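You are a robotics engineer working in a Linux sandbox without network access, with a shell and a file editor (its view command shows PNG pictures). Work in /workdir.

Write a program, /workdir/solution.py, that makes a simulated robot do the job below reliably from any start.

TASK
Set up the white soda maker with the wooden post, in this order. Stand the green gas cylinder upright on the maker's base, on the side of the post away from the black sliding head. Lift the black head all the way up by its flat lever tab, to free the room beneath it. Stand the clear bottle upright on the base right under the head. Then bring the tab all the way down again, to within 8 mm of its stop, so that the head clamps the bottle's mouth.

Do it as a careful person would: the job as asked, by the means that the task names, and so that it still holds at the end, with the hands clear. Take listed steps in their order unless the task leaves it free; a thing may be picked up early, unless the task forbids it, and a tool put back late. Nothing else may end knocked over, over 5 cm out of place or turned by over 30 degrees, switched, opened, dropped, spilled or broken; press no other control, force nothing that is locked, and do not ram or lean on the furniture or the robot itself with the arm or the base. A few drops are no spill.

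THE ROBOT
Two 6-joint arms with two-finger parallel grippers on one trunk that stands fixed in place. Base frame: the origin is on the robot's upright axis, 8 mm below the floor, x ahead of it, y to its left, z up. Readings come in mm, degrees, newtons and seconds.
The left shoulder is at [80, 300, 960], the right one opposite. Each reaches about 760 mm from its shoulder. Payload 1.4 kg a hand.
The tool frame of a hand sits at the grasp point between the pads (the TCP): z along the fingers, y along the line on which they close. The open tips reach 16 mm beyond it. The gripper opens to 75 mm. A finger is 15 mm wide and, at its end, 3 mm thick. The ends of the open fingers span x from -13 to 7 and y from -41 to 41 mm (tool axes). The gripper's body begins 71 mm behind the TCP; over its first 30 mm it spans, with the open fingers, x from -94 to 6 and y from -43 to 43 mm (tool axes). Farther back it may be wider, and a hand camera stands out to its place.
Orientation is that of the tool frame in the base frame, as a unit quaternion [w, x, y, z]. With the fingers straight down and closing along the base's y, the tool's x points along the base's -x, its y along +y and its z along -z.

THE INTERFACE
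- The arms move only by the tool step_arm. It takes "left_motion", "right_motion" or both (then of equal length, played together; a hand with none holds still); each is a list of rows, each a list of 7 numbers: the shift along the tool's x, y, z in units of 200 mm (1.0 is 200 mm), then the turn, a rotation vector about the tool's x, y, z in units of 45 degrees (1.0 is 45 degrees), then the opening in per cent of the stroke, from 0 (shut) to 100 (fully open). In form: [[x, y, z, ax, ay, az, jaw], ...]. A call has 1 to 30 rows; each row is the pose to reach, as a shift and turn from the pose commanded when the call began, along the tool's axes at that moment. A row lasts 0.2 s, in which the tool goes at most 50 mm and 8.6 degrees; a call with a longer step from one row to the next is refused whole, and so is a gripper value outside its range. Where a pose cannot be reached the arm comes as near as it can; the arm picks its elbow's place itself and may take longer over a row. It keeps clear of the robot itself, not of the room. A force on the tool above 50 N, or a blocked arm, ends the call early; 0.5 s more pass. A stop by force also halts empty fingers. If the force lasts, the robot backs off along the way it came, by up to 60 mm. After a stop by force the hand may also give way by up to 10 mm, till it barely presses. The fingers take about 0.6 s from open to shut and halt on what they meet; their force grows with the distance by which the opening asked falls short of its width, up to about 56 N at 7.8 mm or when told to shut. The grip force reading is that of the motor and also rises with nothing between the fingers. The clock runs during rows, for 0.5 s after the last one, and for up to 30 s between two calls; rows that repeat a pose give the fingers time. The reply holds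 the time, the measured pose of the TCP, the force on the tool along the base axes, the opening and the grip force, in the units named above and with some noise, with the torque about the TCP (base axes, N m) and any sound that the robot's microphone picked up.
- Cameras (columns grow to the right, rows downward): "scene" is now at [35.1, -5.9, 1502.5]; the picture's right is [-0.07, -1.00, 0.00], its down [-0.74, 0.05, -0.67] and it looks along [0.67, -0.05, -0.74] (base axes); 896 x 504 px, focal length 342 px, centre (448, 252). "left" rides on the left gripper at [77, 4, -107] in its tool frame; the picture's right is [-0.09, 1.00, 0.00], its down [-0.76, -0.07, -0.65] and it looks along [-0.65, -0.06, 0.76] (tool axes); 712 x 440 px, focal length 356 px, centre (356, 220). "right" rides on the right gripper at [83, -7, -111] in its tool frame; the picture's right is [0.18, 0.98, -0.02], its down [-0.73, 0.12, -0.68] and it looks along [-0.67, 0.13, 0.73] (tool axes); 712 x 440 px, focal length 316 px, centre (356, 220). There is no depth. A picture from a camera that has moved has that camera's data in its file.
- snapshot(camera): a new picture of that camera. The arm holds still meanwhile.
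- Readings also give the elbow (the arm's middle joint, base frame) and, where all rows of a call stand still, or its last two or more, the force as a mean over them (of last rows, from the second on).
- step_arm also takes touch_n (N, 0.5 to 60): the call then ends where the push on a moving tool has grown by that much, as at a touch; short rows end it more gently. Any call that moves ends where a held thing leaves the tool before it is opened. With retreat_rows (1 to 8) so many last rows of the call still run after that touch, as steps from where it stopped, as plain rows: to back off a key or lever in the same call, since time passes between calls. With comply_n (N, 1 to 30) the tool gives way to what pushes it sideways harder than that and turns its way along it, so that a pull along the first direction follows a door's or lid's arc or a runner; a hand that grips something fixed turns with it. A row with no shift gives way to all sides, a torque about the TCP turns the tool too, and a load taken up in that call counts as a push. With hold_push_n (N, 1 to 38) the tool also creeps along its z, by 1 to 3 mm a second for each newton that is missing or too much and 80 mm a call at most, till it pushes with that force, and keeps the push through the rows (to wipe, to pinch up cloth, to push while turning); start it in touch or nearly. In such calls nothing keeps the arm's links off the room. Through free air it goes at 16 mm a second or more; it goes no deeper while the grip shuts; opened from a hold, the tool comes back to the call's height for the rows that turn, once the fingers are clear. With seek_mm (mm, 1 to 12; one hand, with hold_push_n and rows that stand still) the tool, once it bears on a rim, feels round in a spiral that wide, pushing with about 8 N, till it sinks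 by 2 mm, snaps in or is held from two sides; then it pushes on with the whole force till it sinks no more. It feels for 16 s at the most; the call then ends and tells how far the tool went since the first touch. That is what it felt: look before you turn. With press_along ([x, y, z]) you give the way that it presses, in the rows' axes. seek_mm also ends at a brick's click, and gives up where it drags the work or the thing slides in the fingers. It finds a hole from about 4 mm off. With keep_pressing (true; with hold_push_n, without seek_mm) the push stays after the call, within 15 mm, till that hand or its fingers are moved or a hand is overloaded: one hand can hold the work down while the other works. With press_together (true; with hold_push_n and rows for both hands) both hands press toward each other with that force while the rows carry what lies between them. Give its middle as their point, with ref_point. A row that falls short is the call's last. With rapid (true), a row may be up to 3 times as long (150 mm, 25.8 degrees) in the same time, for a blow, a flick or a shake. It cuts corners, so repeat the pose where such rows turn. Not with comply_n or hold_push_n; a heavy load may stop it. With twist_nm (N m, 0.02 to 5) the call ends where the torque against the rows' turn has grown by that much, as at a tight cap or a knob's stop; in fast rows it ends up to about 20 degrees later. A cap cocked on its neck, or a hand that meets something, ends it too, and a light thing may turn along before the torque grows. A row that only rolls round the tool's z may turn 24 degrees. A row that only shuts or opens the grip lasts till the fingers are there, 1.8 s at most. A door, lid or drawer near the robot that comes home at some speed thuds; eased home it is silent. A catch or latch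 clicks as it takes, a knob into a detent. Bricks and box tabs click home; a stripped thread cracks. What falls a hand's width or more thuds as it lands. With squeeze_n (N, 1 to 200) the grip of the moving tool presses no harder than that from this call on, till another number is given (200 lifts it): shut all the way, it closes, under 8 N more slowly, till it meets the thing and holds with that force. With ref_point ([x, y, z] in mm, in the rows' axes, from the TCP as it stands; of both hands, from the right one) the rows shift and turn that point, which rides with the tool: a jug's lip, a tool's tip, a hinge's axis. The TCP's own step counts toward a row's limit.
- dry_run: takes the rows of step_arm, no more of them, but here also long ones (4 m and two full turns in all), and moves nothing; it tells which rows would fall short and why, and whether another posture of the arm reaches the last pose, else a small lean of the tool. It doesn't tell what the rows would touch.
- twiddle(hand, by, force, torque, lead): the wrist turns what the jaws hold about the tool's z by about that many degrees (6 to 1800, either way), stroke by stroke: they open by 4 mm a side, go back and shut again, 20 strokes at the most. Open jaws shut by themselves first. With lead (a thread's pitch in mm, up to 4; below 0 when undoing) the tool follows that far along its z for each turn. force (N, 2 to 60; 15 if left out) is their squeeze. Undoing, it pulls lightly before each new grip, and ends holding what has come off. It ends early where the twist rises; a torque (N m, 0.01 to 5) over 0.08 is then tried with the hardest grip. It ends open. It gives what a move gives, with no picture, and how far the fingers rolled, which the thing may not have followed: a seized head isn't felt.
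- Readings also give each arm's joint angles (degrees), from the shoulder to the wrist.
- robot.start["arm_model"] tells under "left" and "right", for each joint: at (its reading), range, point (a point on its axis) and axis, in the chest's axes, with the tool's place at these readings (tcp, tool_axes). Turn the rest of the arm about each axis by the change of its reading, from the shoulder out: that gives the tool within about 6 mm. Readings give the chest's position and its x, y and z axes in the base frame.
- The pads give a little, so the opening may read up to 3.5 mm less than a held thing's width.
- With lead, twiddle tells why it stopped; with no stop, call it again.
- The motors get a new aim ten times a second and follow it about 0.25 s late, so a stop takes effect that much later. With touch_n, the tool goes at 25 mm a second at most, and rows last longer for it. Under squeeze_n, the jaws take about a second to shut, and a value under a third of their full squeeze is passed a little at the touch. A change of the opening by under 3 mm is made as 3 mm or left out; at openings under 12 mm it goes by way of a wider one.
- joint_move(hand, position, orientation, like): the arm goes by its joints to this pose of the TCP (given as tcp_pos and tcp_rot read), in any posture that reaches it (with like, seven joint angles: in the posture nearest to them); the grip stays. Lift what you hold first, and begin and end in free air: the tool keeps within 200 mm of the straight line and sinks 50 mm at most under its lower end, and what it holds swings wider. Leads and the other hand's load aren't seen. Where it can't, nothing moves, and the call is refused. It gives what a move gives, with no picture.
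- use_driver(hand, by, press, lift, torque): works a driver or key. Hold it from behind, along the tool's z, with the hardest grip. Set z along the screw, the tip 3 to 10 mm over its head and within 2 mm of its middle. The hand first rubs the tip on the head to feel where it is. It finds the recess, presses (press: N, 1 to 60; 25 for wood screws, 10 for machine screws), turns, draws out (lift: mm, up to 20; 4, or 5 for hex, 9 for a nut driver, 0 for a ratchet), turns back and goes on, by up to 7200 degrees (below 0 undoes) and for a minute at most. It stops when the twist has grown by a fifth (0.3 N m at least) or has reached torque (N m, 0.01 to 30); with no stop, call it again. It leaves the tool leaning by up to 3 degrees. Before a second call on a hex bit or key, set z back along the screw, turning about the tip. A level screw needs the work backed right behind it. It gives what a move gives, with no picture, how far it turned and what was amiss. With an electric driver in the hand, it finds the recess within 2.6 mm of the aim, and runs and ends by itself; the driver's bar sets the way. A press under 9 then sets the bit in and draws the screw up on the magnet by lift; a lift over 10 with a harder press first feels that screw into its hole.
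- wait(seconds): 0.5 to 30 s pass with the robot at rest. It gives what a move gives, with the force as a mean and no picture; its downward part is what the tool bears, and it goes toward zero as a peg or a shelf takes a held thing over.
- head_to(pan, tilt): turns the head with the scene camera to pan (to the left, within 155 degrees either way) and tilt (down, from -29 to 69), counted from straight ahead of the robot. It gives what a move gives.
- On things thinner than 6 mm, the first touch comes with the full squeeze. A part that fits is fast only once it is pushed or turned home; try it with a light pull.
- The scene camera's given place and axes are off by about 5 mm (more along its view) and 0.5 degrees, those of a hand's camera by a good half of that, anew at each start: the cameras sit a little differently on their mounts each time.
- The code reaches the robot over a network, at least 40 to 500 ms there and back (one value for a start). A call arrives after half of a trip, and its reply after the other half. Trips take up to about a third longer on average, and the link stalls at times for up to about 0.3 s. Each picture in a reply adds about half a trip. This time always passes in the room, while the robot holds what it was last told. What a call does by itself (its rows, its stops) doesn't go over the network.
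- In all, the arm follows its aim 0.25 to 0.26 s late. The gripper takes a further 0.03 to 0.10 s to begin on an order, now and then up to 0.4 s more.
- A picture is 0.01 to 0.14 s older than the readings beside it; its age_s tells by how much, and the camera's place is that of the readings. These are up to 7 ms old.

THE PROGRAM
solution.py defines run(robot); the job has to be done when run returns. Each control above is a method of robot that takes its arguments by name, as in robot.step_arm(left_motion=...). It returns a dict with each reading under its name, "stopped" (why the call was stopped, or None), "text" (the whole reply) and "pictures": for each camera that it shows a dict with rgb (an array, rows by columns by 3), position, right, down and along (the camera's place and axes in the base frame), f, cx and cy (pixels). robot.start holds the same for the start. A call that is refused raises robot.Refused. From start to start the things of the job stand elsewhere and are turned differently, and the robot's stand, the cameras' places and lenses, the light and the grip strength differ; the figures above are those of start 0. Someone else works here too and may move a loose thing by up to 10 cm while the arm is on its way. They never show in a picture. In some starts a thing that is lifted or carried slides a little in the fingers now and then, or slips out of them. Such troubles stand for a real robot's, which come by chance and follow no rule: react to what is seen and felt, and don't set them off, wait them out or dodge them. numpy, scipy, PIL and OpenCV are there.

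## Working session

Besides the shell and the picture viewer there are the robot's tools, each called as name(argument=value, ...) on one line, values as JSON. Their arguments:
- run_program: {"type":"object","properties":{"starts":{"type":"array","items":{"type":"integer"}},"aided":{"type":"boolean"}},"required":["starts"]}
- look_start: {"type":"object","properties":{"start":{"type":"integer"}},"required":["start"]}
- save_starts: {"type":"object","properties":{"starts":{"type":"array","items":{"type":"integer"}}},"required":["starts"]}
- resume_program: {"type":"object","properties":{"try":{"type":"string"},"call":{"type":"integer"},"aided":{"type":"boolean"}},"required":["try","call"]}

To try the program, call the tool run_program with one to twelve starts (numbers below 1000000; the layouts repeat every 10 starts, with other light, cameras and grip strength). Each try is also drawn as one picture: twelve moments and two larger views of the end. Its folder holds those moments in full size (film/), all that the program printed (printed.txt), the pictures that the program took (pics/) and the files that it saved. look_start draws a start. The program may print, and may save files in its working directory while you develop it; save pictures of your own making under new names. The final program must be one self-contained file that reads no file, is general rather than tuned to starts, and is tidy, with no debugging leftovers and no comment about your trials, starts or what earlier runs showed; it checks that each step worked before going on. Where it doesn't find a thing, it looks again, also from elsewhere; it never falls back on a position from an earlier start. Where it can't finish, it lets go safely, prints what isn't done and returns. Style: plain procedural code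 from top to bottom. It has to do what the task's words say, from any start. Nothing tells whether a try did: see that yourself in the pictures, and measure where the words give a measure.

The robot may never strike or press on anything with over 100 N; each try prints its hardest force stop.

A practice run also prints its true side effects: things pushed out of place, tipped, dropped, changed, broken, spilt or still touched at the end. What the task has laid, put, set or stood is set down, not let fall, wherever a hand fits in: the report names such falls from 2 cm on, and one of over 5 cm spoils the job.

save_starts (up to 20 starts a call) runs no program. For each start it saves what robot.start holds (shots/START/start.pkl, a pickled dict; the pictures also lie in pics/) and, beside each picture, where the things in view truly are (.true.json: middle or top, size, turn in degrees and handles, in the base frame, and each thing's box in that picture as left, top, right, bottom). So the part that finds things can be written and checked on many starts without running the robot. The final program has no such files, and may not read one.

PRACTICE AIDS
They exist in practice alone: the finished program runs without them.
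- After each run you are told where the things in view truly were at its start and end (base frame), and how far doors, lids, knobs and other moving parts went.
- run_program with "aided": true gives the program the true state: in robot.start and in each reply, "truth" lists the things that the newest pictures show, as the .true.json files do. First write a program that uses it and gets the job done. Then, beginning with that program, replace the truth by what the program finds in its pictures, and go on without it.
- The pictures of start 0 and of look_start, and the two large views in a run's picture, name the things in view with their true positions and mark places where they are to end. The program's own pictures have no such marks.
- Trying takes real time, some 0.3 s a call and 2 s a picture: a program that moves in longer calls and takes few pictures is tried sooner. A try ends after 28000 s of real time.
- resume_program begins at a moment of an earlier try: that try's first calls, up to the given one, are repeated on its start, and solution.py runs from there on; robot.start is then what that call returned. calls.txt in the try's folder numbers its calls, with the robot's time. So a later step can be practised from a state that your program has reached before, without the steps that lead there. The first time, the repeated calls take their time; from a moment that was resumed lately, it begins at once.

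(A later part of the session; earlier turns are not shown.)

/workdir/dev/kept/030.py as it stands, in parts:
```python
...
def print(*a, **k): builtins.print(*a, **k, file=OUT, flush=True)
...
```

```bash
cd /workdir/dev; cat p1.py p2.py
```

```text
"""Set up the soda maker: cylinder into its bay, head up, bottle under it, head down.

Things are found by matching their known outlines to the edges in the pictures. The same match
tells how far a hand truly lies from its readings. Lengths are in mm, poses are 4 x 4 matrices.
"""
import itertools

import cv2
import numpy as np
from scipy import ndimage
from scipy.spatial import ConvexHull
from scipy.spatial.transform import Rotation

HANDS = {"left": 1, "right": -1}
OTHER = {"left": "right", "right": "left"}
UP = np.array([0.0, 0.0, 1.0])
RANDOM = np.random.default_rng(1)
ROUNDS = 7  # how often the job is begun anew from a fresh look
WORK_HEIGHT = 885  # about where a table top is; the pictures tell its true height

# The maker's own frame: origin under the middle of its base, y toward the head, z up.
# Boxes are (low corner, high corner, rounding); round things are lists of (radius, height).
BASE = ((-70, -115, 0), (70, 115, 20), 9.5)
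POST = ((-45, -30, 10), (45, 5, 305), 8)
ROOF = ((-50, -110, 295), (50, 105, 335), 14.5)
TAB = ((-24.5, 80, 228.5), (24.5, 133.5, 239.5), 3)
DISC = [(25.5, 222.5), (25.5, 246)]
ROD = [(8, 240), (8, 290)]
BUTTON = [(19.5, 334), (19.5, 343.5)]
HEAD_Y, BUTTON_Y = 60, 30
DECK, TAB_HEIGHT, STROKE, HEAD_SLACK = 20, 234, 44, 4
TIPPING_EDGE, WEIGHT_MOMENT = -110, 1800  # lifting the tab tips the maker about this y; its weight resists, in N mm
SLOT_Y = {"cylinder": -72, "bottle": HEAD_Y}
SLOT_SLACK = {"cylinder": 11, "bottle": 7}
PROFILE = {"cylinder": [(26.6, 0), (28.7, 4), (28.7, 210), (11.5, 240), (10.6, 265)],
           "bottle": [(32.9, 0), (36, 9), (36.5, 130), (20.9, 180), (20.9, 200)]}

# Sections of a finger: (tool z, lowest tool x, highest tool x, thickness).
FINGERTIP = 16
FINGER = [(FINGERTIP, -7.3, 5.3, 2.7), (-12.5, -28, 6.6, 6.6), (-38, -50, 7, 17), (-71, -94, 7, 26)]

# What the program has learnt so far.
POSE = {}
PARENT = {"maker": "table", "head": "maker", "cylinder": "table", "bottle": "table"}
ARM = {}
CLUTTER = {}


# ---------------------------------------------------------------- poses

def shift(x=0.0, y=0.0, z=0.0):
    step = np.stack(np.broadcast_arrays(x, y, z), -1)
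    result = np.tile(np.eye(4), step.shape[:-1] + (1, 1))
    result[..., :3, 3] = step
    return result


def turn(axis, degrees):
    angle = np.radians(degrees)
    i, j = {"x": (1, 2), "y": (2, 0), "z": (0, 1)}[axis]
    result = np.tile(np.eye(4), np.shape(angle) + (1, 1))
    result[..., i, i] = result[..., j, j] = np.cos(angle)
    result[..., j, i] = np.sin(angle)
    result[..., i, j] = -np.sin(angle)
    return result


def make_pose(rotation, position):
    result = shift(*position)
    result[:3, :3] = rotation
    return result


def place_points(pose, points):
    return points @ np.swapaxes(pose[..., :3, :3], -1, -2) + pose[..., None, :3, 3]


def relative(frame, pose):
    return np.linalg.inv(frame) @ pose


def nudged(pose, change):
    """The pose shifted by change[:3] and turned about its own origin by change[3:] degrees."""
    spin = Rotation.from_rotvec(change[3:], degrees=True).as_matrix()
    return make_pose(spin @ pose[:3, :3], pose[:3, 3] + change[:3])


def difference(start, end):
    """The change that nudges start into end."""
    spin = Rotation.from_matrix(end[:3, :3] @ start[:3, :3].T).as_rotvec(degrees=True)
    return np.r_[end[:3, 3] - start[:3, 3], spin]


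def facing(yaw, pitch, roll=0.0):
    """A tool that points along yaw and pitch (downward); without roll its camera hangs below."""
    return turn("z", yaw) @ turn("y", pitch + 90) @ turn("z", roll)


def bearing(vector):
    return np.degrees(np.arctan2(vector[..., 1], vector[..., 0]))


def lean(pose):
    return np.degrees(np.arccos(min(pose[2, 2], 1.0)))


# ---------------------------------------------------------------- shapes

def solid(points):
    """A convex body as its corners, its edges and its bounding planes."""
    hull = ConvexHull(points)
    edges = np.unique(np.sort(hull.simplices[:, [0, 1, 1, 2, 2, 0]].reshape(-1, 2)), axis=0)
    return hull.points, edges, np.unique(hull.equations.round(5), axis=0)


def box_points(low, high, rounding, steps=5):
    a, b = np.meshgrid(*[np.linspace(0, np.pi / 2, steps)] * 2)
    octant = np.stack([np.cos(a) * np.cos(b), np.cos(a) * np.sin(b), np.sin(a)], -1).reshape(-1, 3)
    corner = np.subtract(high, low) / 2 - rounding + rounding * np.unique(octant.round(6), axis=0)
    signs = np.array(list(itertools.product((-1, 1), repeat=3)))
    return (np.add(high, low) / 2 + signs[:, None] * corner).reshape(-1, 3)


def ring_points(profile, y=0.0, steps=40):
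    angles = np.linspace(0, 2 * np.pi, steps, endpoint=False)
    return np.array([[r * np.cos(a), y + r * np.sin(a), z] for r, z in profile for a in angles])


def finger_points(sections, side):
    return np.array([[x, side * y, z] for z, low, high, thick in sections
                     for x in (low, high) for y in (0, thick)])


def round_solids(profile, y=0.0):
    """A round thing, cut into convex bodies where its profile bends outward."""
    radii, heights = np.transpose(profile)
    cuts = [0, *np.nonzero(np.diff(np.diff(radii) / np.diff(heights)) > 0)[0] + 1, len(profile)]
    return [solid(ring_points(profile[first:last + 1], y)) for first, last in zip(cuts, cuts[1:])]


SOLIDS = {"maker": [solid(box_points(*box)) for box in (BASE, POST, ROOF)] + round_solids(BUTTON, BUTTON_Y),
          "head": [solid(box_points(*TAB))] + round_solids(DISC, HEAD_Y) + round_solids(ROD, HEAD_Y),
          **{name: round_solids(profile) for name, profile in PROFILE.items()}}
FINGER_SOLIDS = {side: [solid(finger_points(FINGER[i:i + 2], side)) for i in range(3)] for side in (-1, 1)}
HAND_SOLIDS = [solid(box_points((-94, -48, -92), (7, 48, -59), 3, 2)),
               solid(box_points((-95, -32, -200), (-12, 32, -90), 12, 2))]
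LINK_BOXES = [((-42, -42, -30), (42, 42, 300)), ((-100, -42, -42), (0, 42, 275)), ((-100, -36, -35), (32, 36, 108))]
LINK_SOLIDS = [solid(box_points(*box, 12, 2)) for box in LINK_BOXES]


# ---------------------------------------------------------------- kinematics

SHOULDER = (60.0, 300.0, 960.0)
SHOULDER_OUT, UPPER_ARM, FOREARM, WRIST, TOOL = 20.0, 264.0, (-60.0, 0.0, 245.0), 74.0, (44.0, 0.0, 166.3)
JOINT_LOW = np.array([-140, -88, 24, -88, -88, -118])
JOINT_HIGH = np.array([140, 118, 175, 88, 88, 118])
STIFFNESS = np.array([80, 80, 80, 10, 10, 10])  # N m per radian
FRICTION = np.outer((-1, 1), (0.2, 0.6, 0.55, 0.4, 0.3, 0.25))  # degrees by which a joint trails, each way
MOST_FORCE, MOST_LEAD = 44.0, 26.5  # the peak of a push, in newtons and in degrees of lead at any joint
MOST_SLANT = 0.22  # sideways force per newton of pressure that a fingertip bears without slipping
GIVE = np.array([0, 0, -0.55, 0, 0.07, 0])  # mm and degrees per newton that the readings don't show


def links(hand, joints):
    """The poses of shoulder, elbow, wrist pitch, wrist yaw and tool at these joint angles."""
    q = np.moveaxis(joints, -1, 0)
    foot = shift(SHOULDER[0], HANDS[hand] * SHOULDER[1], SHOULDER[2])
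    shoulder = foot @ turn("z", q[0]) @ shift(SHOULDER_OUT) @ turn("y", q[1])
    elbow = shoulder @ shift(z=UPPER_ARM) @ turn("y", q[2])
    pitch = elbow @ shift(*FOREARM) @ turn("y", q[3])
    yaw = pitch @ shift(z=WRIST) @ turn("x", q[4])
    return shoulder, elbow, pitch, yaw, yaw @ turn("z", q[5]) @ shift(*TOOL)


def joints_for(hand, tool):
    """The joint angles for a tool pose, and how many mm of reach are left."""
    wrist = (tool @ shift(*np.negative(TOOL)))[..., :3, 3] - np.multiply(SHOULDER, (1, HANDS[hand], 1))
    swing = bearing(wrist)
    rest = turn("z", -swing) @ tool
    pitch = np.arctan2(-rest[..., 2, 2], rest[..., 0, 2]) + np.pi / 2
    yaw = np.arcsin(np.clip(-rest[..., 1, 2], -1, 1))
    roll = np.arctan2(rest[..., 1, 0], rest[..., 1, 1])
    out = np.hypot(wrist[..., 0], wrist[..., 1]) - SHOULDER_OUT - WRIST * np.sin(pitch)
    up = wrist[..., 2] - WRIST * np.cos(pitch)
    span, fore = np.hypot(out, up), np.linalg.norm(FOREARM)
    bend = np.arccos(np.clip((span ** 2 - UPPER_ARM ** 2 - fore ** 2) / (2 * UPPER_ARM * fore), -1, 0.99))
    shoulder = np.arctan2(out, up) - np.arctan2(fore * np.sin(bend), UPPER_ARM + fore * np.cos(bend))
    elbow = bend - np.arctan2(FOREARM[0], FOREARM[2])
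    angles = np.stack([np.radians(swing), shoulder, elbow, pitch - shoulder - elbow, yaw, roll], -1)
    return np.degrees(angles), UPPER_ARM + fore - span


def sag(hand, joints, force=UP, acts=0.0):
    """How many degrees each joint must be led ahead to exert a force that acts at this tool z."""
    along = np.r_[force, 0] @ links(hand, joints[..., None, :] + 0.1 * np.eye(7, 6))[-1]
    places = along[..., 3] + np.expand_dims(acts, -1) * along[..., 2]
    levers = (places[..., :6] - places[..., 6:]) / np.radians(0.1) / 1000
    return np.degrees(levers / STIFFNESS)
# ---------------------------------------------------------------- readings

def lineage(name):
    return [name] + (lineage(PARENT[name]) if name in PARENT else [])


def set_pose(name, pose):
    """Move a thing in the model, with all that rides on it."""
    motion = pose @ np.linalg.inv(POSE.setdefault(name, pose))
    for other in POSE:
        if name in lineage(other):
            moved = motion @ POSE[other]
            POSE[other] = make_pose(Rotation.from_matrix(moved[:3, :3]).as_matrix(), moved[:3, 3])


def unrolled(tool):
    return facing(bearing(tool[:3, 2]), -np.degrees(np.arcsin(np.clip(tool[2, 2], -1, 1))))[:3, :3]


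def with_error(hand, tool, sign):
    """The true pose for a reading (sign 1), or the reading for a true pose (sign -1)."""
    error = ARM[hand]["error"] + ARM[hand]["load"] * GIVE
    return nudged(tool, sign * np.r_[error[:3], unrolled(tool) @ error[3:]])


def take_reading(hand, reading):
    ARM[hand]["reading"] = reading
    ARM[hand]["joints"] = joints_for(hand, reading)[0]
    set_pose(hand, with_error(hand, reading, 1))


def take_reply(reply):
    for hand in HANDS:
        rotation = Rotation.from_quat(np.roll(reply[hand + "_tcp_rot"], -1)).as_matrix()
        take_reading(hand, make_pose(rotation, reply[hand + "_tcp_pos"]))
        ARM[hand]["width"] = reply[hand + "_grip_width"]


def camera_pose(picture):
    axes = np.transpose([picture["right"], picture["down"], picture["along"]])
    return make_pose(Rotation.from_matrix(axes).as_matrix(), picture["position"])


def look(robot, camera):
    picture = robot.snapshot(camera=camera)["pictures"][camera]
    if camera in HANDS:
        take_reading(camera, camera_pose(picture) @ np.linalg.inv(ARM[camera]["bracket"]))
    return {"camera": camera, "given": camera_pose(picture), "f": picture["f"],
            "centre": np.array([picture["cx"], picture["cy"]]) - 0.5,
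            "image": cv2.GaussianBlur(np.asarray(picture["rgb"], np.float32), (0, 0), 0.7)}


def begin(robot):
    for name in ("scene mount", "left mount", "right mount", "table"):
        POSE[name] = np.eye(4)
    for hand in HANDS:
        ARM[hand] = {"error": np.zeros(6), "lag": FRICTION, "sense": np.zeros(6), "load": 0.0, "opening": 75.0,
                     "parked": False, "posted": False}
    take_reply(robot.start)
    for hand, arm in ARM.items():
        arm["bracket"] = relative(arm["reading"], camera_pose(robot.start["pictures"][hand]))
        arm["goal"] = arm["command"] = arm["reading"]


# ---------------------------------------------------------------- matching outlines to pictures

def eye(view):
    camera = view["camera"]
    carrier = POSE[camera] @ ARM[camera]["bracket"] if camera in HANDS else view["given"]
    return carrier @ POSE[camera + " mount"]


def pixels(view, seen):
    """Where points, given in the camera's frame, lie in the picture."""
    return seen[..., :2] / np.maximum(seen[..., 2:], 1.0) * view["f"] + view["centre"]


def project(view, points):
    return pixels(view, place_points(np.linalg.inv(eye(view)), points))


def in_picture(view, spots, border=3):
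    return ((spots > border) & (spots < np.array(view["image"].shape[1::-1]) - 1 - border)).all(-1)


def pieces():
    """All convex bodies in the model as (owner, solid, pose); those without an owner only hide others."""
    found = [(name, part, POSE[name]) for name in SOLIDS if name in POSE for part in SOLIDS[name]]
    for hand, arm in ARM.items():
        for side, parts in FINGER_SOLIDS.items():
            pose = POSE[hand] @ shift(y=side * arm["width"] / 2)
            found += [(owner, part, pose) for owner, part in zip((hand, hand, None), parts)]
        found += [(None, part, POSE[hand]) for part in HAND_SOLIDS]
        found += [(None, part, pose) for part, pose in zip(LINK_SOLIDS, links(hand, arm["joints"]))]
    return found


def rim(view, part, pose):
    """The corners of a convex body's silhouette, in the camera's frame."""
    near = 15.0
    seen = place_points(pose, part[0])
    a, b = seen[part[1][(seen[part[1], 2] > near).sum(1) == 1].T]
    seen = np.vstack([seen[seen[:, 2] > near], a + (b - a) * (near - a[:, 2:]) / (b - a)[:, 2:]])
    if len(seen) < 3:
        return seen[:0]
    return seen[cv2.convexHull(pixels(view, seen).astype(np.float32), returnPoints=False)[:, 0]]


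def hidden_by(part, pose, seen, joined):
    """Which points lie behind a body; where it is joined to theirs, those before it count too."""
    planes = part[2] @ np.linalg.inv(pose)
    slope = seen @ planes[:, :3].T + 1e-9
    meets = (0.7 - planes[:, 3]) / slope
    enters, leaves = np.where(slope < 0, meets, 0).max(1), np.where(slope > 0, meets, np.inf).min(1)
    return (enters < leaves) & (joined | (enters < 1))


def outline(view, name, bodies, spacing=3.0):
    """The visible silhouette of a thing: points in the camera's frame and their outward picture normals."""
    to_eye = np.linalg.inv(eye(view))
    bodies = [(owner, part, to_eye @ pose) for owner, part, pose in bodies]
    rims = [rim(view, part, pose) for _, part, pose in bodies]
    points, normals = [np.zeros((0, 3))], [np.zeros((0, 2))]
    for (owner, _, _), corners in zip(bodies, rims):
        if owner != name or len(corners) < 3:
            continue
        loop = np.vstack([corners, corners[:1]])
        sides = np.diff(pixels(view, loop), axis=0)
        lengths = np.linalg.norm(sides, axis=1) + 1e-9
        ends = np.cumsum(lengths)
        along = np.arange(0, ends[-1], spacing)
        side = np.searchsorted(ends, along)
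        share = (ends[side] - along) / lengths[side]
        first, second = (share / loop[side, 2])[:, None], ((1 - share) / loop[side + 1, 2])[:, None]
        seen = (first * loop[side] + second * loop[side + 1]) / (first + second)
        spots = pixels(view, seen)
        shown = in_picture(view, spots)
        for (other, part, pose), other_corners in zip(bodies, rims):
            if other_corners is corners or len(other_corners) < 3 or other == "bottle" != name:
                continue
            frame = pixels(view, other_corners)
            test = shown & ((spots > frame.min(0) - 2) & (spots < frame.max(0) + 2)).all(1)
            if test.any():
                shown[test] = ~hidden_by(part, pose, seen[test], other == name != "maker")
        points.append(seen[shown])
        normals.append((sides[:, ::-1] * (1, -1) / lengths[:, None])[side[shown]])
    return np.vstack(points), np.vstack(normals)


def colours(view, spots):
    spots = np.asarray(spots, np.float32)
    return cv2.remap(view["image"], spots[..., 0], spots[..., 1], cv2.INTER_CUBIC, borderMode=cv2.BORDER_REPLICATE)


def edges_across(view, spots, normals, reach, count=10):
    """For each outline point, the offsets and strengths (0 to 1) of the edges that run parallel to it."""
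    offsets = np.arange(-reach - 5, reach + 5.1, 0.5)
    line = spots[:, None] + offsets[:, None] * normals[:, None]
    tangent = normals[:, None, ::-1] * (1, -1)
    strips = [colours(view, line + k * tangent) for k in (-2, -1, 0, 1, 2)]
    across = np.linalg.norm(ndimage.gaussian_filter1d(np.mean(strips, 0), 1.0, axis=1, order=1), axis=2) * 2
    along = np.linalg.norm(2 * (strips[4] - strips[0]) + strips[3] - strips[1], axis=2) / 10
    sharp = np.maximum(across - 0.8 * ndimage.grey_opening(across, (1, 17)) - 1.5 * along, 0)
    before, here, after = across[:, :-2], across[:, 1:-1], across[:, 2:]
    strength = (sharp / (across + 2.5))[:, 1:-1] * (here > before) * (here >= after) * (abs(offsets[1:-1]) <= reach)
    exact = offsets[1:-1] + 0.25 * (after - before) / np.maximum(2 * here - before - after, 1e-3)
    best = np.argsort(-strength, axis=1)[:, :count]
    return np.take_along_axis(exact, best, 1), np.take_along_axis(strength, best, 1)


def blur_of(view, seen):
    """How many pixels an edge may lie from its model."""
    return np.hypot(0.55, 0.45 * view["f"] / seen[:, 2])


def agreement(view, name):
    """How well a thing's outline lies on edges (0 to 1), and how many of its points show."""
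    seen, normals = outline(view, name, pieces())
    if not len(seen):
        return 0.0, 0
    offsets, strength = edges_across(view, pixels(view, seen), normals, 5)
    hits = np.minimum(strength / 0.35, 1) * np.exp(-0.5 * (offsets / blur_of(view, seen)[:, None] / 1.3) ** 2)
    return hits.max(1).mean(), len(seen)


def match(views, *names, trust=0):
    """How well the things' outlines lie on edges in all these views, with trust more points counted as hits."""
    scores, counts = np.transpose([agreement(view, name) for view in views for name in names])
    return (scores @ counts + trust) / (counts.sum() + trust + 5)


def pivot(name):
    return POSE[PARENT[name]] if PARENT.get(name) in HANDS else shift(*POSE[name][:3, 3])


def evidence(views, names, free, reach):
    """The edges near all outline points, and how each free coordinate moves these points."""
    rows, bodies = [], pieces()
    for view, name in itertools.product(views, names):
        seen, normals = outline(view, name, bodies, 2.5 if view["camera"] == "scene" else 4.0)
        slope = np.c_[normals, -(normals * seen[:, :2]).sum(1) / seen[:, 2]] * view["f"] / seen[:, 2:]
        columns = []
        for node, spread in free.items():
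            mount = node == view["camera"] + " mount"
            frame = np.eye(4) if mount else relative(pivot(node), eye(view))
            sign = int(node in lineage(name)) - int(mount or node == view["camera"])
            push = slope @ frame[:3, :3].T
            columns.append(sign * np.c_[push, np.radians(np.cross(place_points(frame, seen), push))] * spread)
        effect = np.hstack(columns)
        if effect.any():
            far = np.ceil(np.clip(3 * np.median(np.linalg.norm(effect, axis=1)), 5, reach))
            rows.append((effect, *edges_across(view, pixels(view, seen), normals, far), blur_of(view, seen)))
    return [np.concatenate(column) for column in zip(*rows)]


def fit(views, names, free, tries=60):
    """Move the free things, by about their given spread at most, till the named outlines lie on edges."""
    total = np.zeros(6 * len(free))
    for count, reach, widths in ((tries, 45, (7, 5, 4, 3, 2.3, 1.7, 1.3, 1)), (1, 8, (2, 1.5, 1, 1)), (1, 5, (1, 1))):
        found = evidence(views, names, free, reach) if count else None
        if not found:
            continue
        effect, offsets, strength, blur = found
        steps = RANDOM.normal(size=(count, len(total))) * np.linspace(0, 1.6, count)[:, None] ** 0.5
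        narrow = np.where(np.arange(count) % 3 == 2, 0.4, 1.0)[:, None, None]
        for width in widths:
            miss = (offsets - (steps @ effect.T)[..., None]) / blur[:, None]
            likely = strength ** 2 * np.exp(-0.5 * (miss / np.maximum(width * narrow, 1)) ** 2)
            support = likely.sum(2) + 0.03
            merit = np.log(support).sum(1) / 6 - 0.5 * ((total + steps) ** 2).sum(1)
            weight = likely / (6 * support * blur ** 2)[..., None]
            normal = (effect.T * weight.sum(2)[:, None]) @ effect + np.eye(len(total))
            steps = np.linalg.solve(normal, ((weight * offsets).sum(2) @ effect - total)[..., None])[..., 0]
        step = steps[merit.argmax()]
        total += step
        for (node, spread), part in zip(free.items(), step.reshape(-1, 6)):
            frame = pivot(node)
            set_pose(node, frame @ nudged(np.eye(4), part * spread) @ relative(frame, POSE[node]))
    for hand in set(free) & set(HANDS):
        arm = ARM[hand]
        error = difference(arm["reading"], POSE[hand])
        arm["error"] = np.r_[error[:3], error[3:] @ unrolled(arm["reading"])] - arm["load"] * GIVE


# ---------------------------------------------------------------- finding things

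def edge_maps(view):
    """How clearly an edge passes near each pixel, for each of twelve directions."""
    if "maps" not in view:
        smooth = cv2.GaussianBlur(view["image"], (0, 0), 0.8)
        dx, dy = cv2.Sobel(smooth, -1, 1, 0) / 8, cv2.Sobel(smooth, -1, 0, 1) / 8
        slopes = [np.linalg.norm(dx * np.cos(a) + dy * np.sin(a), axis=2) for a in np.arange(12) * np.pi / 12]
        maps = np.array([np.maximum(slopes[k] - 2 * slopes[k - 6], 0) / (slopes[k] + 2) for k in range(12)])
        maps = ndimage.gaussian_filter(maps, (0, 1.2, 1.2))
        view["maps"] = maps - 0.7 * ndimage.gaussian_filter(maps, (0, 7, 7))
    return view["maps"]


def candidates(view, name, cells, count):
    """The poses near those given at which a thing's outline meets the most edges."""
    maps, found = edge_maps(view), []
    steps = np.array([(x, y, 0) for x in np.arange(-50, 50, 7.2) for y in np.arange(-50, 50, 5)])
    for cell in cells:
        seen, normals = outline(view, name, [(name, part, cell) for part in SOLIDS[name]], 4.0)
        if len(seen) < 20:
            continue
        spots = pixels(view, seen + (steps @ eye(view)[:3, :3])[:, None])
        inside = in_picture(view, spots)
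        u, v = np.moveaxis(spots.round().astype(int) * inside[..., None], -1, 0)
        scores = (maps[(bearing(normals) / 15).round().astype(int) % 12, v, u] * inside).sum(1) / (len(seen) + 15)
        found.append((scores.max(), shift(*steps[scores.argmax()]) @ cell))
    return [pose for _, pose in sorted(found, key=lambda entry: -entry[0])[:count]]


def colour_match(view, name):
    """The share of a thing's middle line that has the right colour: wood, green or nearly grey."""
    heights = {"maker": (60, 220), "cylinder": (15, 220), "bottle": (15, 180)}[name]
    line = np.linspace(*[(0, -12 * (name == "maker"), z) for z in heights], 24)
    red, green, blue = colours(view, project(view, place_points(POSE[name], line))[None])[0].T + 5
    if name == "maker":
        return np.mean(red > 1.2 * blue)
    return np.mean(((green > 1.18 * red) & (blue > 0.9 * red)) == (name == "cylinder"))


def in_maker(name):
    return relative(POSE["maker"], POSE[name])[:3, 3]


def ground(name):
    """The height of what lies under a thing: the base or the table."""
    return DECK * all(abs(in_maker(name)[:2]) < BASE[1][:2])


def likely_poses(view, name):
    places = list(itertools.product(range(450, 851, 100), range(-600, 601, 100)))
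    if name == "maker":
        height = POSE["maker"][2, 3] if "maker" in POSE else WORK_HEIGHT
        cells = [shift(x, y, height) @ turn("z", yaw) for x, y in places for yaw in range(-45, 46, 10) if abs(y) < 450]
        return candidates(view, name, cells, 8)
    on_table = [shift(x, y, POSE["maker"][2, 3]) for x, y in places]
    slot = POSE["maker"] @ shift(0, SLOT_Y[name], DECK)
    return [slot] + candidates(view, name, [slot @ shift(-25)], 1) + candidates(view, name, on_table, 8)


def search(views, name, least):
    """Find a thing in the first of these views and confirm it in all. Tells whether it was found."""
    known = dict(POSE)
    spread = (10, 6, 0.5 if name in POSE else 15, 0, 0, 5) if name == "maker" else (5, 4, 0, 0, 0, 0)
    best_score, best = least, known
    for pose in likely_poses(views[0], name):
        set_pose(name, pose)
        fit(views[:1], [name], {name: spread}, 12)
        if name == "maker" or abs(in_maker(name)[2] - ground(name)) < 1:
            shown = min(agreement(views[0], name)[1] / 40, 1)
            score = match(views, name) * shown * min(0.5 + colour_match(views[0], name), 1)
            if score > best_score:
                best_score, best = score, dict(POSE)
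    POSE.clear()
    POSE.update(best)
    return best is not known
```

```bash
cd /workdir/dev; cat wrap.py lib.py sum.py d.sh t7.py show.py
```

```text
# ================= dev wrapper
import copy, pickle, traceback, time
np.set_printoptions(suppress=True, linewidth=220, precision=1)
import builtins
OUT = open('dbg.txt', 'w') if 'REPLAY' not in globals() else None
def print(*a, **k): builtins.print(*a, **k, file=OUT, flush=True)
LOG = []; TRUTH = {}; VIEWS = []; STATES = {}
class Spy:
    def __init__(s, robot):
        s.r = robot; s.start = robot.start; s.Refused = robot.Refused; s.n = 0; s.note(robot.start)
        LOG.append(('start', {}, robot.start))
    def note(s, r):
        for t in r.get('truth') or []: TRUTH[t['name']] = dict(t, n=s.n)
        if 'time_s' in r: s.last = r
    def __getattr__(s, name):
        def call(**kw):
            try: r = getattr(s.r, name)(**kw)
            except s.Refused as e:
                LOG.append((name, kw, str(e))); print('REFUSED', name, e); raise
            s.n += 1; s.note(r); LOG.append((name, kw, r))
            if r['stopped']: print(s.n, 'STOPPED', r['stopped'])
            for k in r:
                if 'sound' in k or 'hear' in k: print(s.n, 'SOUND', r[k])
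            return r
        return call
def true_poses():
    out = {}
    t = TRUTH.get('soda maker')
    if t: out['maker'] = shift(*t['centre'][:2], t['foot_top_z'][0]) @ turn('z', t['yaw'] + 180)
    for k, y in (('soda maker bottle stand', 60), ('soda maker gas cylinder bay', -70)):
        u = TRUTH.get(k)
        if u and (not t or u['n'] > t['n']): out['maker'] = shift(*u['top']) @ turn('z', u['yaw'] + 180) @ shift(0, -y, -20); t = u
    return out
def report(robot, hand, tag, views=()):
    s = '%3d %-7s' % (robot.n, tag)
    if hand:
        a = ARM[hand]; s += '%s e%s miss%s L%.1f w%.0f' % (hand[0], a['error'], difference(a['goal'], a['reading'])[:3].round().astype(int), a['load'], a['width'])
    M = true_poses().get('maker')
    for name, tn in (('maker', None), ('head', 'soda maker sealing head'), ('cylinder', 'gas cylinder'), ('bottle', 'soda bottle')):
        if name not in POSE: continue
        s += ' |' + name[0]
        if views: s += ' ' + '/'.join('%d' % (100 * agreement(v, name)[0]) for v in views)
        t = TRUTH.get(tn)
        if name == 'maker':
            if M is not None: s += str(difference(M, POSE['maker'])[[0, 1, 2, 5]].round().astype(int))
        elif name == 'head': s += ' %.1f' % in_maker('head')[2] + (' T%.1f' % (44 - t['now']) if t else '')
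        else:
            mid = (relative(POSE['maker'], POSE[name]) @ shift(z=PROFILE[name][-1][1] / 2))[:3, 3]
            s += str(in_maker(name).round().astype(int)) + '%.0f' % lean(POSE[name])
            if t and M is not None: s += ' d%s%s' % ((mid - place_points(np.linalg.inv(M), np.array([t['centre']]))[0]).round().astype(int), t['tilt']) + ('?' if t['n'] < robot.n - 1 else '')
    print(' '.join(s.split()).replace('[ ', '['))
def hook(name, after=None, before=None):
    f = globals()[name]
    def g(*a, **k):
        if before: before(*a)
        r = f(*a, **k)
        if after: after(r, *a)
        return r
    globals()[name] = g
def seen_hook(r, robot, hand, *a):
    report(robot, hand, 'obs', r)
    STATES[robot.n] = copy.deepcopy((POSE, ARM, PARENT, TRUTH))
    if 'overlay' in globals(): VIEWS.append((robot.n, [overlay(v, scale=2 if v['camera'] == 'scene' else 1) for v in r]))
_observe = observe
def observe(robot, hand, *a):
    LOOKS.clear()
    try: return _observe(robot, hand, *a)
    finally: seen_hook(LOOKS[-2:], robot, hand)
LOOKS = []
hook('look', lambda r, *a: LOOKS.append(r))
hook('survey', lambda r, robot, *a: report(robot, None, 'survey'))
hook('heave', lambda r, robot, hand, *a: print(robot.n, 'heave', np.round(a, 1), r, 'L%.1f z%.0f' % (ARM[hand]['load'], POSE[hand][2, 3] - POSE['maker'][2, 3]), 'F', robot.last[hand + '_wrist_force']))
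_bc = best_choice
def best_choice(f, *b):
    r = _bc(lambda *c: (*f(*c), np.transpose(c)), *b); print('   ', f.__qualname__.split('.')[0], '%.2f' % r[0], r[-1].round(1)); return r[:-1]
hook('stand', None, lambda robot, name: print('== stand', name, robot.last['time_s']))
hook('slide_head', None, lambda robot, h, w: print('== poise', (h, 'up' if w > 0 else 'down'), robot.last['time_s']))
hook('thrust', lambda r, robot, p: print(robot.n, 'thrust', *['%s %.0f H%.0f a%.0f %s' % (h[0], f[0][2], f[0][1], f[1], (relative(POSE['maker'], POSE[h]) @ shift(z=16))[:3, 3].round().astype(int)) for h, f in p.items()]))
_run = run
def run(robot):
    spy = Spy(robot)
    try:
        _run(spy)
    except Exception:
        print(traceback.format_exc()[-600:])
    finally:
        if 'overlay' not in globals(): pickle.dump(LOG, open('log.pkl', 'wb')); pickle.dump(STATES, open('states.pkl', 'wb'))
import pickle,glob,time,sys,types,copy
exec(''.join(open(f'/workdir/dev/p{i}.py').read() for i in range(1,7))+open('/workdir/dev/viz.py').read())
np.set_printoptions(suppress=True,linewidth=200,precision=1)
def load_run(r): return pickle.load(open(f'/workdir/runs/{r}/log.pkl','rb')),pickle.load(open(f'/workdir/runs/{r}/states.pkl','rb'))
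def restore(L,S,n):
    p,a,par,T=copy.deepcopy(S[n]); POSE.clear(); POSE.update(p); ARM.update(a); PARENT.update(par)
    ok=[e for e in L if not isinstance(e[2],str)]
    V=[look(types.SimpleNamespace(snapshot=lambda camera,r=e[2]:r),e[1]['camera']) for e in ok[n-1:n+1]]
    return V,T
import pickle,glob,sys,re,numpy as np
for d in sorted(glob.glob(f'/workdir/runs/{sys.argv[1]}_*'),key=lambda d:int(d.split('start')[-1])):
    t=open(d+'/dbg.txt').read(); L=t.split('\n')
    F=[int(m.group(1)) for l in L for m in [re.match(r'\d+ thrust \w (-?\d+)',l)] if m]
    obs=[l for l in L if ' obs ' in l or 'survey' in l]
    print(d.split('start')[-1],'F up %d down %d'%(max(F+[0]),min(F+[0])),re.sub(r' \d+/\d+','',obs[-1][obs[-1].index('|h'):]) if obs else '',' '.join(''.join(x[0] for x in m) for m in re.findall(r"poise \('(\w+)', '(\w+)'",t)))
    n=0
    for l in L:
        if re.match(r'\d+ ',l): n=l.split()[0]
        if re.search('Broke|REFUSED|Error|SOUND|Not done',l): print('   ',n,l[:150])
    for blk in t.split('== poise')[1:]:
        S=re.findall(r'thrust \w (-?\d+) H-?\d+ a(-?\d+) \[\s*-?\d+\s+\d+\s+(\d+)',blk)
        if S: print('     ',blk[3],'a'+S[-1][1],' '.join('%s:%d'%(b[0],abs(int(b[2])-int(a[2]))) for a,b in zip(S,S[1:]) if abs(int(b[2])-int(S[0][2]))>1))
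# d.sh run from to [c|b|h|all]
k=${4:-c}
awk -v a=$2 -v b=$3 '{ if ($1+0>0) n=$1+0; if (n>=a && n<=b) print }' /workdir/runs/$1/dbg.txt | case $k in c) sed 's/|b .*//; s/|b\[.*//; s/|h [^|]*//';; b) sed 's/|c[^|]*//';; h) sed 's/|c.*//';; *) cat;; esac | sed 's/\. / /g; s/\.\]/]/g; s/  */ /g'
# convergence of observe from perturbed hand errors
exec(open('/workdir/dev/lib.py').read())
def whole(v):
    s,c=np.transpose([agreement(v,k) for k in SOLIDS]); return s@c/(c.sum()+5)
def frees(h):
    free = {h: (3, 3, 3, 1, 1, 1), "maker": (1.5, 1.5, 0, 0, 0, 0.7), "head": (0, 0, 1, 0, 0, 0)}
    for name in PROFILE: free[name] = (6, 1, 3, 0, 2.5, 1) if PARENT[name] == h else (3, 3, 0, 0, 0, 0)
    return free
def A(V,h): fit(V,[h,*SOLIDS],frees(h))
def B(V,h): fit(V,[h,*SOLIDS],{h:(7,7,7,2.5,2.5,2.5)},150); A(V,h)
def C(V,h): fit(V,[h,*SOLIDS],{**frees(h),h:(7,7,7,2.5,2.5,2.5)},200)
def D(V,h):
    for k in range(3):
        C(V,h)
        if whole(V[1])>0.65: break
rng=np.random.default_rng(0); res={k:[] for k in 'ABCD'}; good=[]
for r in sys.argv[1:]:
    L,S=load_run(r)
    for n in list(S)[::2]:
        V,T=restore(L,S,n); h=V[1]['camera']; w0=whole(V[1]); good.append(w0)
        if w0<0.55: continue
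        ref=POSE[h].copy(); d=rng.normal(size=6)*(6,6,6,2,2,2)
        for k,f in zip('ABCD',(A,B,C,D)):
            V,T=restore(L,S,n); ARM[h]['error']=ARM[h]['error']+d; take_reading(h,ARM[h]['reading'])
            t=time.time(); f(V,h); res[k].append((np.linalg.norm(difference(ref,POSE[h])[:3]),whole(V[1]),w0,time.time()-t))
print(np.sort(np.round(good,2)*100)[:25])
for k,v in res.items():
    v=np.array(v); bad=v[:,1]<v[:,2]-0.12
    print(k,len(v),'bad',bad.sum(),'their match',np.sort(v[bad,1]*100)[-6:],'err pct',np.percentile(v[~bad,0],(50,90,100)),'t %.2f'%v[:,3].mean())
exec(open('/workdir/dev/lib.py').read())
L,S=load_run(sys.argv[1]); ims=[]
for a in sys.argv[2:]:
    n=int(a.rstrip('hs')); V,T=restore(L,S,n)
    for v in V:
        sc=v['camera']=='scene'
        if a[-1]==('h' if sc else 's'): continue
        im=overlay(v,scale=2 if sc else 1); im=np.ascontiguousarray(im[200:800,400:1400] if sc else im); cv2.putText(im,str(n),(5,30),0,1,(255,255,0),2); ims.append(im)
sheet(ims,2,'/tmp/r.png',720)
```

```bash
cd /workdir; export OMP_NUM_THREADS=1 OPENBLAS_NUM_THREADS=1; python3 dev/sum.py 030 | grep -v '^      '; for s in 210 213 214; do echo; awk '/== stand bottle/{f=1} /down/{f=0} f' runs/030_start$s/dbg.txt | sed 's/|c[^|]*//; s/|h[^|]*//; s/\. / /g' | cut -c1-170; done
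```

```text
210 F up 15 down -12 |h -0.1 T0.0 |c[1 -71 20]0 d[-1 0 -1]0 |b[7 61 20]0 d[1 -1 0]0 lu ld
211 F up 26 down -22 |h -0.1 T0.0 |c[2 -73 20]0 d[1 0 0]0 |b[6 57 20]0 d[1 -1 0]0 lu ld
212 F up 12 down -12 |h 0.0 T0.0 |c[1 -71 20]0 d[-1 0 0]0 |b[6 57 20]0 d[-1 0 0]0 lu ld
213 F up 22 down -15 |h 0.2 T0.0 |c[0 -74 20]0 d[0 0 0]0 |b[5 60 20]0 d[1 0 0]0 lu ld
214 F up 30 down -19 |h -0.1 T0.0 |c[0 -74 20]0 d[0 0 0]0 |b[-13 60 20]0 d[1 0 0]0 lu ru rd
    139 Broke off: stopped in row 13 (left hand): the force on the tool passed its limit at 50 N (the readings are from after the stop); the commanded pose is
    300 Broke off: stopped in row 1 (right hand): the held thing left the tool; the commanded pose is now the measured one.
215 F up 33 down -22 |h -0.2 T0.0 |c[5 -72 20]0 d[0 0 0]0 |b[5 58 20]0 d[1 0 0]0 lu lu ld
    102 Broke off: the left hand is not where it was thought to be.
216 F up 12 down -8 |h -0.1 T0.0 |c[0 -69 20]0 d[0 0 -1]0 |b[5 59 20]0 d[1 0 0]0 lu rd
217 F up 30 down -19 |h 0.1 T0.0 |c[2 -69 20]0 d[0 0 0]0 |b[4 57 20]0 d[2 -1 0]0 lu rd
218 F up 22 down -19 |h -0.1 T0.0 |c[0 -74 20]0 d[0 0 0]0 |b[4 60 20]0 d[1 1 0]0 lu ld
219 F up 33 down -19 |h 0.2 T0.0 |c[1 -72 20]0 d[-1 1 0]0 |b[7 62 20]0 d[1 0 0]0 lu ld
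```

```bash
cd /workdir; for s in 210 213 219; do echo; grep -n '==\|plan_' runs/030_start$s/dbg.txt | cut -c1-80; done; python3 - <<'P'
import re
for s in (210,213,219):
    L=open(f'/workdir/runs/030_start{s}/dbg.txt').read().split('\n')
    i=max(k for k,l in enumerate(L) if 'plan_stand' in l)
    print()
    for l in L[i+1:]:
        l=re.sub(r'\|c[^|]*','',l); l=re.sub(r'\|m[^|]*','',l).replace('. ',' ')
        print(l[:150])
P
```

```text
5:    plan_stand 381.34 [140.  -14.  -69.1 -45.9  16.1]
6:    plan_stand 1.01 [194.4  -2.9   5.9  12.   21.7]
19:    plan_lifting 0.75 [123.  -62.4   5.5  -0.5 -45.8  67.9  40.    4.4  87.6]
20:    plan_lifting 10.18 [123.   -8.8  -6.    0.2 -51.7  45.3  18.3 -11.5 -84.7
26:== poise ('left', 'up') 134.1
28:    plan_slide 0.67 [123.  -62.7   4.7  -0.2]
44:    plan_stand 0.08 [191.   -9.2 -17.4 -10.8  10.2]
45:    plan_stand 0.11 [191.  -11.4   5.1  -8.7   7.7]
58:    plan_slide 0.19 [112.8 -55.4  -6.   -1. ]
59:    plan_slide 4.32 [123.   11.1  -6.   -0.8]
60:== poise ('left', 'down') 273.9
63:    plan_slide 0.21 [112.8 -53.9  -6.   -0.2]

5:    plan_stand 1077.28 [168.9 -12.8 -57.5   7.1  15.7]
6:    plan_stand 1.03 [194.6  -0.   31.   11.9   1.8]
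19:    plan_lifting 0.44 [121.5  -0.1  23.   -0.5 -49.7  53.4  24.7  -2.6  77. ]
20:    plan_lifting 431.03 [112.   14.7  -6.    0.8 -51.8  47.5  17.9 -12.4 -75.
26:== poise ('left', 'up') 177.2
28:    plan_slide 0.23 [123.   -0.1  24.   -1. ]
49:    plan_stand 0.07 [191.   -7.3 -25.3  -9.    9.4]
50:    plan_stand 341.05 [191.  -19.4  50.9  15.9   0.2]
64:    plan_slide 0.12 [117.8 -33.5  -6.   -0.9]
65:    plan_slide 458.08 [112.   14.3  -6.    0.2]
66:== poise ('left', 'down') 377.8
68:    plan_slide 0.12 [118.2 -32.7  -5.9  -0.2]

5:    plan_stand 2.33 [140.   -7.4 -43.8   9.7  31.5]
6:    plan_stand 0.30 [165.2  -7.7  22.9  46.6   0. ]
19:    plan_lifting 1.15 [122.9   5.5   3.8  -0.4 -49.7  66.8  20.6  13.5  69.6]
20:    plan_lifting 702.13 [112.   14.7  -6.    1.  -47.5  81.   20.   -8.3 -80.
26:== poise ('left', 'up') 182.0
28:    plan_slide 0.49 [112.4 -41.7  -5.8   1. ]
49:    plan_stand 0.07 [191.   -8.   -5.7  -8.6   9. ]
50:    plan_stand 1480.04 [191.  -18.3  44.4  19.2   4.4]
64:    plan_slide 0.12 [120.2 -28.4  -4.2  -0.4]
65:    plan_slide 734.48 [112.   14.3  -6.    0.8]
66:== poise ('left', 'down') 402.5
68:    plan_slide 0.12 [120.6 -28.3  -3.9  -0.8]

147 obs r e[4.7 -7.6 -17.3 0.3 3 2.7] miss[-1 0 -3] L0.0 w0 |h 93/0 43.7 T43.7 |b 90/0[-78 188 0]0 d[2 1 0]0
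    way_to 0.04 [-17.3 -18.8  56.4]
150 obs r e[9 -5.3 -22.7 -2 2.8 0.5] miss[0 1 0] L0.0 w75 |h 93/86 44.0 T43.7 |b 85/68[-75 189 0]0 d[5 2 0]0
157 obs r e[9.3 1.8 -24.4 -1.3 2.5 0.6] miss[0 0 1] L0.0 w75 |h 93/88 43.4 T43.7 |b 79/84[-79 188 0]0 d[1 1 0]0
160 obs r e[10.3 2.3 -24.5 -1.1 2.5 0.8] miss[-1 -1 1] L0.0 w75 |h 94/94 43.4 T43.7 |b 76/86[-78 187 0]0 d[1 0 0]0
164 heave [8] True L1.6 z206 F [1.1, 1.6, -3.0]
166 obs r e[9.9 3.2 -25.1 -1.2 2.7 0.9] miss[0 0 6] L1.6 w41 |h 94/87 43.7 T43.7 |b 87/90[-77 188 14]0 d[1 0 0]1
    way_to 0.04 [-54.1  13.1   0 ]
170 obs r e[10.3 3.7 -21.8 -1.4 1.9 0.7] miss[-1 -1 9] L1.6 w41 |h 92/82 43.6 T43.7 |b 63/88[-116 79 44]3 d[0 1 -1]3
180 obs r e[10.5 2.7 -22.2 -1.3 2 0.8] miss[0 -1 0] L1.6 w41 |h 92/79 43.3 T43.7 |b 66/83[-70 68 29]0 d[0 1 -1]1
189 obs r e[10.4 2.9 -22.5 -1.2 2.4 1.1] miss[0 -1 0] L1.6 w41 |h 92/90 43.6 T43.7 |b 82/88[-2 61 22]1 d[0 1 1]1
196 obs r e[12.7 0.8 -22.7 -1.1 2.3 0.8] miss[0 -1 -5] L0.0 w60 |h 93/89 43.7 T43.6 |b 78/68[5 62 20]0 d[0 1 0]0
    plan_slide 0.19 [112.8 -55.4  -6   -1 ]
    plan_slide 4.32 [123   11.1  -6   -0.8]
== poise ('left', 'down') 273.9
    way_to 0.01 [2.1 3.6 6.6]
202 obs l e[-4.9 3.6 -6.6 0.1 0.2 -2.3] miss[1 1 -4] L0.0 w28 |h 93/65 43.5 T43.6 |b 91/69[5 61 20]0 d[0 1 0]0
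    plan_slide 0.21 [112.8 -53.9  -6   -0.2]
    way_to 0.01 [  3  -16.7   0 ]
205 obs l e[0.1 2.9 -7.8 0.1 1.3 -2.2] miss[0 1 1] L0.0 w28 |h 93/72 43.8 T43.6 |b 87/70[6 61 20]0 d[1 0 0]0
208 obs l e[0.1 3.6 -8.6 0.4 1.5 -1.9] miss[-1 0 0] L0.0 w28 |h 95/82 43.8 T43.6 |b 83/84[7 60 20]0 d[2 -1 0]0
211 obs l e[0.2 3.8 -10.1 0.6 1.5 -2.1] miss[0 -1 2] L0.0 w28 |h 76/75 44.0 T43.6 |b 89/86[7 60 20]0 d[2 -1 0]0
215 thrust l -8 H-0 a0 [ -3 117 276]
217 thrust l -12 H-0 a0 [ -3 117 260]
219 thrust l -12 H-0 a0 [ -3 116 243]
221 thrust l -12 H-0 a0 [ -2 118 234]
223 thrust l -12 H-0 a0 [ -3 117 234]
225 obs l e[-1.5 3.8 -10.7 0.2 1.2 -1.9] miss[1 -1 0] L-4.0 w12 |h 85/78 -0.1 T0.0 |b 88/86[7 60 20]0 d[1 -2 0]0
230 obs l e[-0 0.6 -8.4 0.4 1.4 -2.3] miss[1 0 -3] L0.0 w28 |h 91/72 -0.1 T0.0 |b 89/76[6 60 20]0 d[1 -2 0]0
    way_to 0.02 [  7.9 -30.3   0 ]
248 survey |h -0.1 T0.0 |b[7 61 20]0 d[1 -1 0]0
The soda maker is set up.


    way_to 0.05 [-34   21.8  32.9]
166 obs l e[-3 4.8 -9.8 -0.4 1.6 -0.6] miss[1 1 -3] L0.0 w28 |h 92/58 43.8 T43.7 |b 83/74[-166 298 0]0 d[0 0 0]0
    way_to 0.01 [  1.8 -16    0 ]
169 obs l e[9 -0.1 -5.5 -1.5 -0.6 -1.7] miss[0 -1 -1] L0.0 w75 |h 92/78 43.9 T43.7 |b 82/77[-167 298 0]0 d[0 0 0]0
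172 obs l e[6.8 1.6 -6.8 -1.9 -0.2 -1.4] miss[0 1 -1] L0.0 w75 |h 93/78 44.1 T43.7 |b 84/73[-166 298 0]0 d[0 0 0]0
175 obs l e[5.5 1.4 -8.3 -1.9 0.5 -1.3] miss[0 0 0] L0.0 w75 |h 93/69 43.9 T43.7 |b 82/89[-166 298 0]0 d[0 -1 0]0
178 heave [8] True L0.8 z199 F [-2.2, 0.1, -4.5]
180 obs l e[4.3 0.8 -7.1 -2.2 0.6 -1.2] miss[-1 -1 1] L0.8 w40 |h 93/73 44.2 T43.7 |b 83/90[-169 297 9]1 d[0 0 1]1
    way_to 0.04 [-25.2   7.4   0 ]
184 obs l e[-1.1 0.1 -13.6 -1.8 1.8 1.9] miss[-1 0 -1] L0.8 w40 |h 92/84 44.0 T43.7 |b 92/91[-133 90 26]3 d[0 1 1]3
192 obs l e[-1.9 -3.5 -13.7 -1.7 1.9 1.6] miss[0 0 1] L0.8 w40 |h 91/87 43.8 T43.7 |b 70/84[-71 67 30]0 d[-1 0 0]0
201 obs l e[-1.2 -4 -15.2 -1.5 1.8 1.3] miss[0 0 0] L0.8 w40 |h 71/93 43.8 T43.7 |b 81/87[1 58 22]0 d[0 0 1]1
208 obs l e[-0.2 -0.7 -14.8 -1.9 1.5 1.5] miss[0 0 -2] L0.0 w60 |h 90/91 43.6 T43.7 |b 88/78[3 59 20]0 d[0 -1 0]0
    plan_slide 0.12 [117.8 -33.5  -6   -0.9]
    plan_slide 458.08 [112   14.3  -6    0.2]
== poise ('left', 'down') 377.8
210 obs l e[-0.1 -0.7 -14.9 -1.9 1.5 1.5] miss[0 0 -2] L0.0 w60 |h 91/90 43.6 T43.7 |b 88/81[3 59 20]0 d[0 -1 0]0
    plan_slide 0.12 [118.2 -32.7  -5.9  -0.2]
    way_to 0.02 [-28    6.3   0 ]
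213 obs l e[7 -4.4 -7.7 -1.9 1.7 -1 ] miss[0 0 1] L0.0 w28 |h 93/75 44.0 T43.7 |b 92/85[5 59 20]0 d[2 -1 0]0
217 obs l e[6.8 -2.2 -8.2 -2.1 2 -0.9] miss[1 -1 0] L0.0 w28 |h 93/63 44.4 T43.7 |b 89/87[6 59 20]0 d[3 -1 0]0
221 obs l e[6 -5.6 -8.8 -1.7 3.7 -1.8] miss[0 0 0] L0.0 w28 |h 73/83 44.8 T43.7 |b 94/93[3 59 20]0 d[0 -1 0]0
226 thrust l -8 H-0 a0 [ -3 122 277]
228 thrust l -12 H-0 a0 [ -4 122 271]
230 thrust l -12 H-0 a0 [ -4 122 266]
232 thrust l -12 H-0 a0 [ -4 122 261]
234 thrust l -15 H-0 a0 [ -4 122 248]
236 thrust l -15 H-0 a0 [ -3 122 237]
238 thrust l -15 H-0 a0 [ -3 123 234]
240 obs l e[5.1 -5.6 -9.4 -1.3 1.9 -0.6] miss[1 1 -4] L-4.0 w12 |h 85/80 -0.2 T0.0 |b 94/93[1 59 20]0 d[-2 -1 0]0
242 thrust l -15 H-0 a0 [ -5 123 234]
244 obs l e[5.8 -6.3 -9.8 -1 1.8 -0.8] miss[1 1 -1] L-4.0 w12 |h 89/84 -0.4 T0.0 |b 97/90[4 60 20]0 d[1 0 0]0
249 obs l e[7 -4.2 -7.2 -1.9 1.7 -1.1] miss[1 1 -2] L0.0 w28 |h 89/66 0.0 T0.0 |b 98/79[4 60 20]0 d[0 0 0]0
    way_to 0.03 [ 16.8 -39    0 ]
267 survey |h 0.2 T0.0 |b[5 60 20]0 d[1 0 0]0
The soda maker is set up.


    way_to 0.02 [ 5.5  2.7 33.6]
162 obs l e[-8.1 3.1 2.1 -0.4 0.2 -2.6] miss[2 3 -3] L0.0 w28 |h 82/45 43.9 T43.7 |b 65/75[-68 234 0]0 d[1 0 0]0
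    way_to 0.01 [ 7  -1  10.4]
165 obs l e[-4.4 5.4 -2.8 -0.5 0.5 -1.7] miss[0 1 -5] L0.0 w75 |h 84/87 44.2 T43.7 |b 60/82[-69 234 0]0 d[1 0 0]0
168 obs l e[-3.9 6.5 -3.3 -0.5 0.5 -1.4] miss[0 0 -1] L0.0 w75 |h 85/89 43.9 T43.7 |b 67/91[-68 234 0]0 d[2 1 0]0
171 obs l e[-3.8 7.4 -3.2 -0.4 0.5 -1.5] miss[0 0 -1] L0.0 w75 |h 84/91 43.9 T43.7 |b 74/94[-68 234 0]0 d[2 1 0]0
175 heave [8] True L0.8 z202 F [-0.1, 0.2, -4.1]
177 obs l e[-4.2 6.5 -3.3 -0.6 0.7 -1.5] miss[0 1 0] L0.8 w40 |h 82/91 44.1 T43.7 |b 70/91[-70 233 13]1 d[2 -1 1]0
    way_to 0.05 [-50.9  20.1   0 ]
181 obs l e[-2.1 6.8 -4 -0.5 0.7 -0.9] miss[2 1 0] L0.8 w40 |h 85/82 43.9 T43.7 |b 88/92[-120 83 32]1 d[0 1 1]1
189 obs l e[-3.7 4.3 -4.3 -0.5 0.8 -1 ] miss[1 1 1] L0.8 w40 |h 79/82 43.6 T43.7 |b 71/89[-69 68 31]0 d[1 1 1]1
198 obs l e[-3.1 5.1 -5.3 -0.4 0.8 -1 ] miss[2 1 0] L0.8 w40 |h 54/92 43.6 T43.7 |b 73/88[2 62 22]0 d[1 1 1]0
205 obs l e[-2.2 6.6 -4.7 -0.5 0.8 -0.9] miss[0 0 0] L0.0 w60 |h 83/90 43.6 T43.7 |b 76/84[5 62 20]0 d[0 0 0]0
    plan_slide 0.12 [120.2 -28.4  -4.2  -0.4]
    plan_slide 734.48 [112   14.3  -6    0.8]
== poise ('left', 'down') 402.5
207 obs l e[-2.1 6.7 -5.1 -0.5 0.7 -0.9] miss[0 0 0] L0.0 w60 |h 82/89 43.4 T43.7 |b 72/81[5 62 20]0 d[0 0 0]0
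    plan_slide 0.12 [120.6 -28.3  -3.9  -0.8]
    way_to 0.02 [-29.8   6.5   0 ]
210 obs l e[-2.7 5.8 1.5 -0.4 0.8 -2.3] miss[1 -1 3] L0.0 w28 |h 83/81 43.9 T43.7 |b 85/89[6 62 20]0 d[1 0 0]0
213 obs l e[-2.2 8.2 1.7 -0.9 1.1 -2.3] miss[-1 2 0] L0.0 w28 |h 84/80 44.3 T43.7 |b 84/91[7 62 20]0 d[2 0 0]0
217 obs l e[-1.2 8.5 0.4 -0.5 1.3 -2.3] miss[1 0 0] L0.0 w28 |h 74/87 43.9 T43.7 |b 86/94[8 62 20]0 d[3 0 0]0
223 thrust l -8 H-0 a0 [ -3 122 279]
225 thrust l -12 H-0 a0 [ -3 123 278]
227 thrust l -15 H-0 a0 [ -4 122 276]
229 thrust l -19 H-0 a0 [ -3 122 269]
231 thrust l -19 H-0 a0 [ -2 123 255]
233 thrust l -19 H-0 a0 [ -1 123 240]
235 thrust l -19 H-0 a0 [ -2 121 234]
237 thrust l -19 H-0 a0 [ -1 123 234]
239 obs l e[-3.3 7.9 0.1 -0.8 0.7 -2 ] miss[2 1 0] L-4.0 w12 |h 84/87 -0.5 T0.0 |b 92/91[6 62 20]0 d[0 1 0]0
244 obs l e[-2.2 5.7 0.8 -0.5 0.9 -2.4] miss[0 1 -3] L0.0 w28 |h 86/77 -0.0 T0.0 |b 91/90[6 62 20]0 d[0 0 0]0
    way_to 0.02 [ 11.1 -27.5   0.9]
262 survey |h 0.2 T0.0 |b[7 62 20]0 d[1 0 0]0
The soda maker is set up.
```

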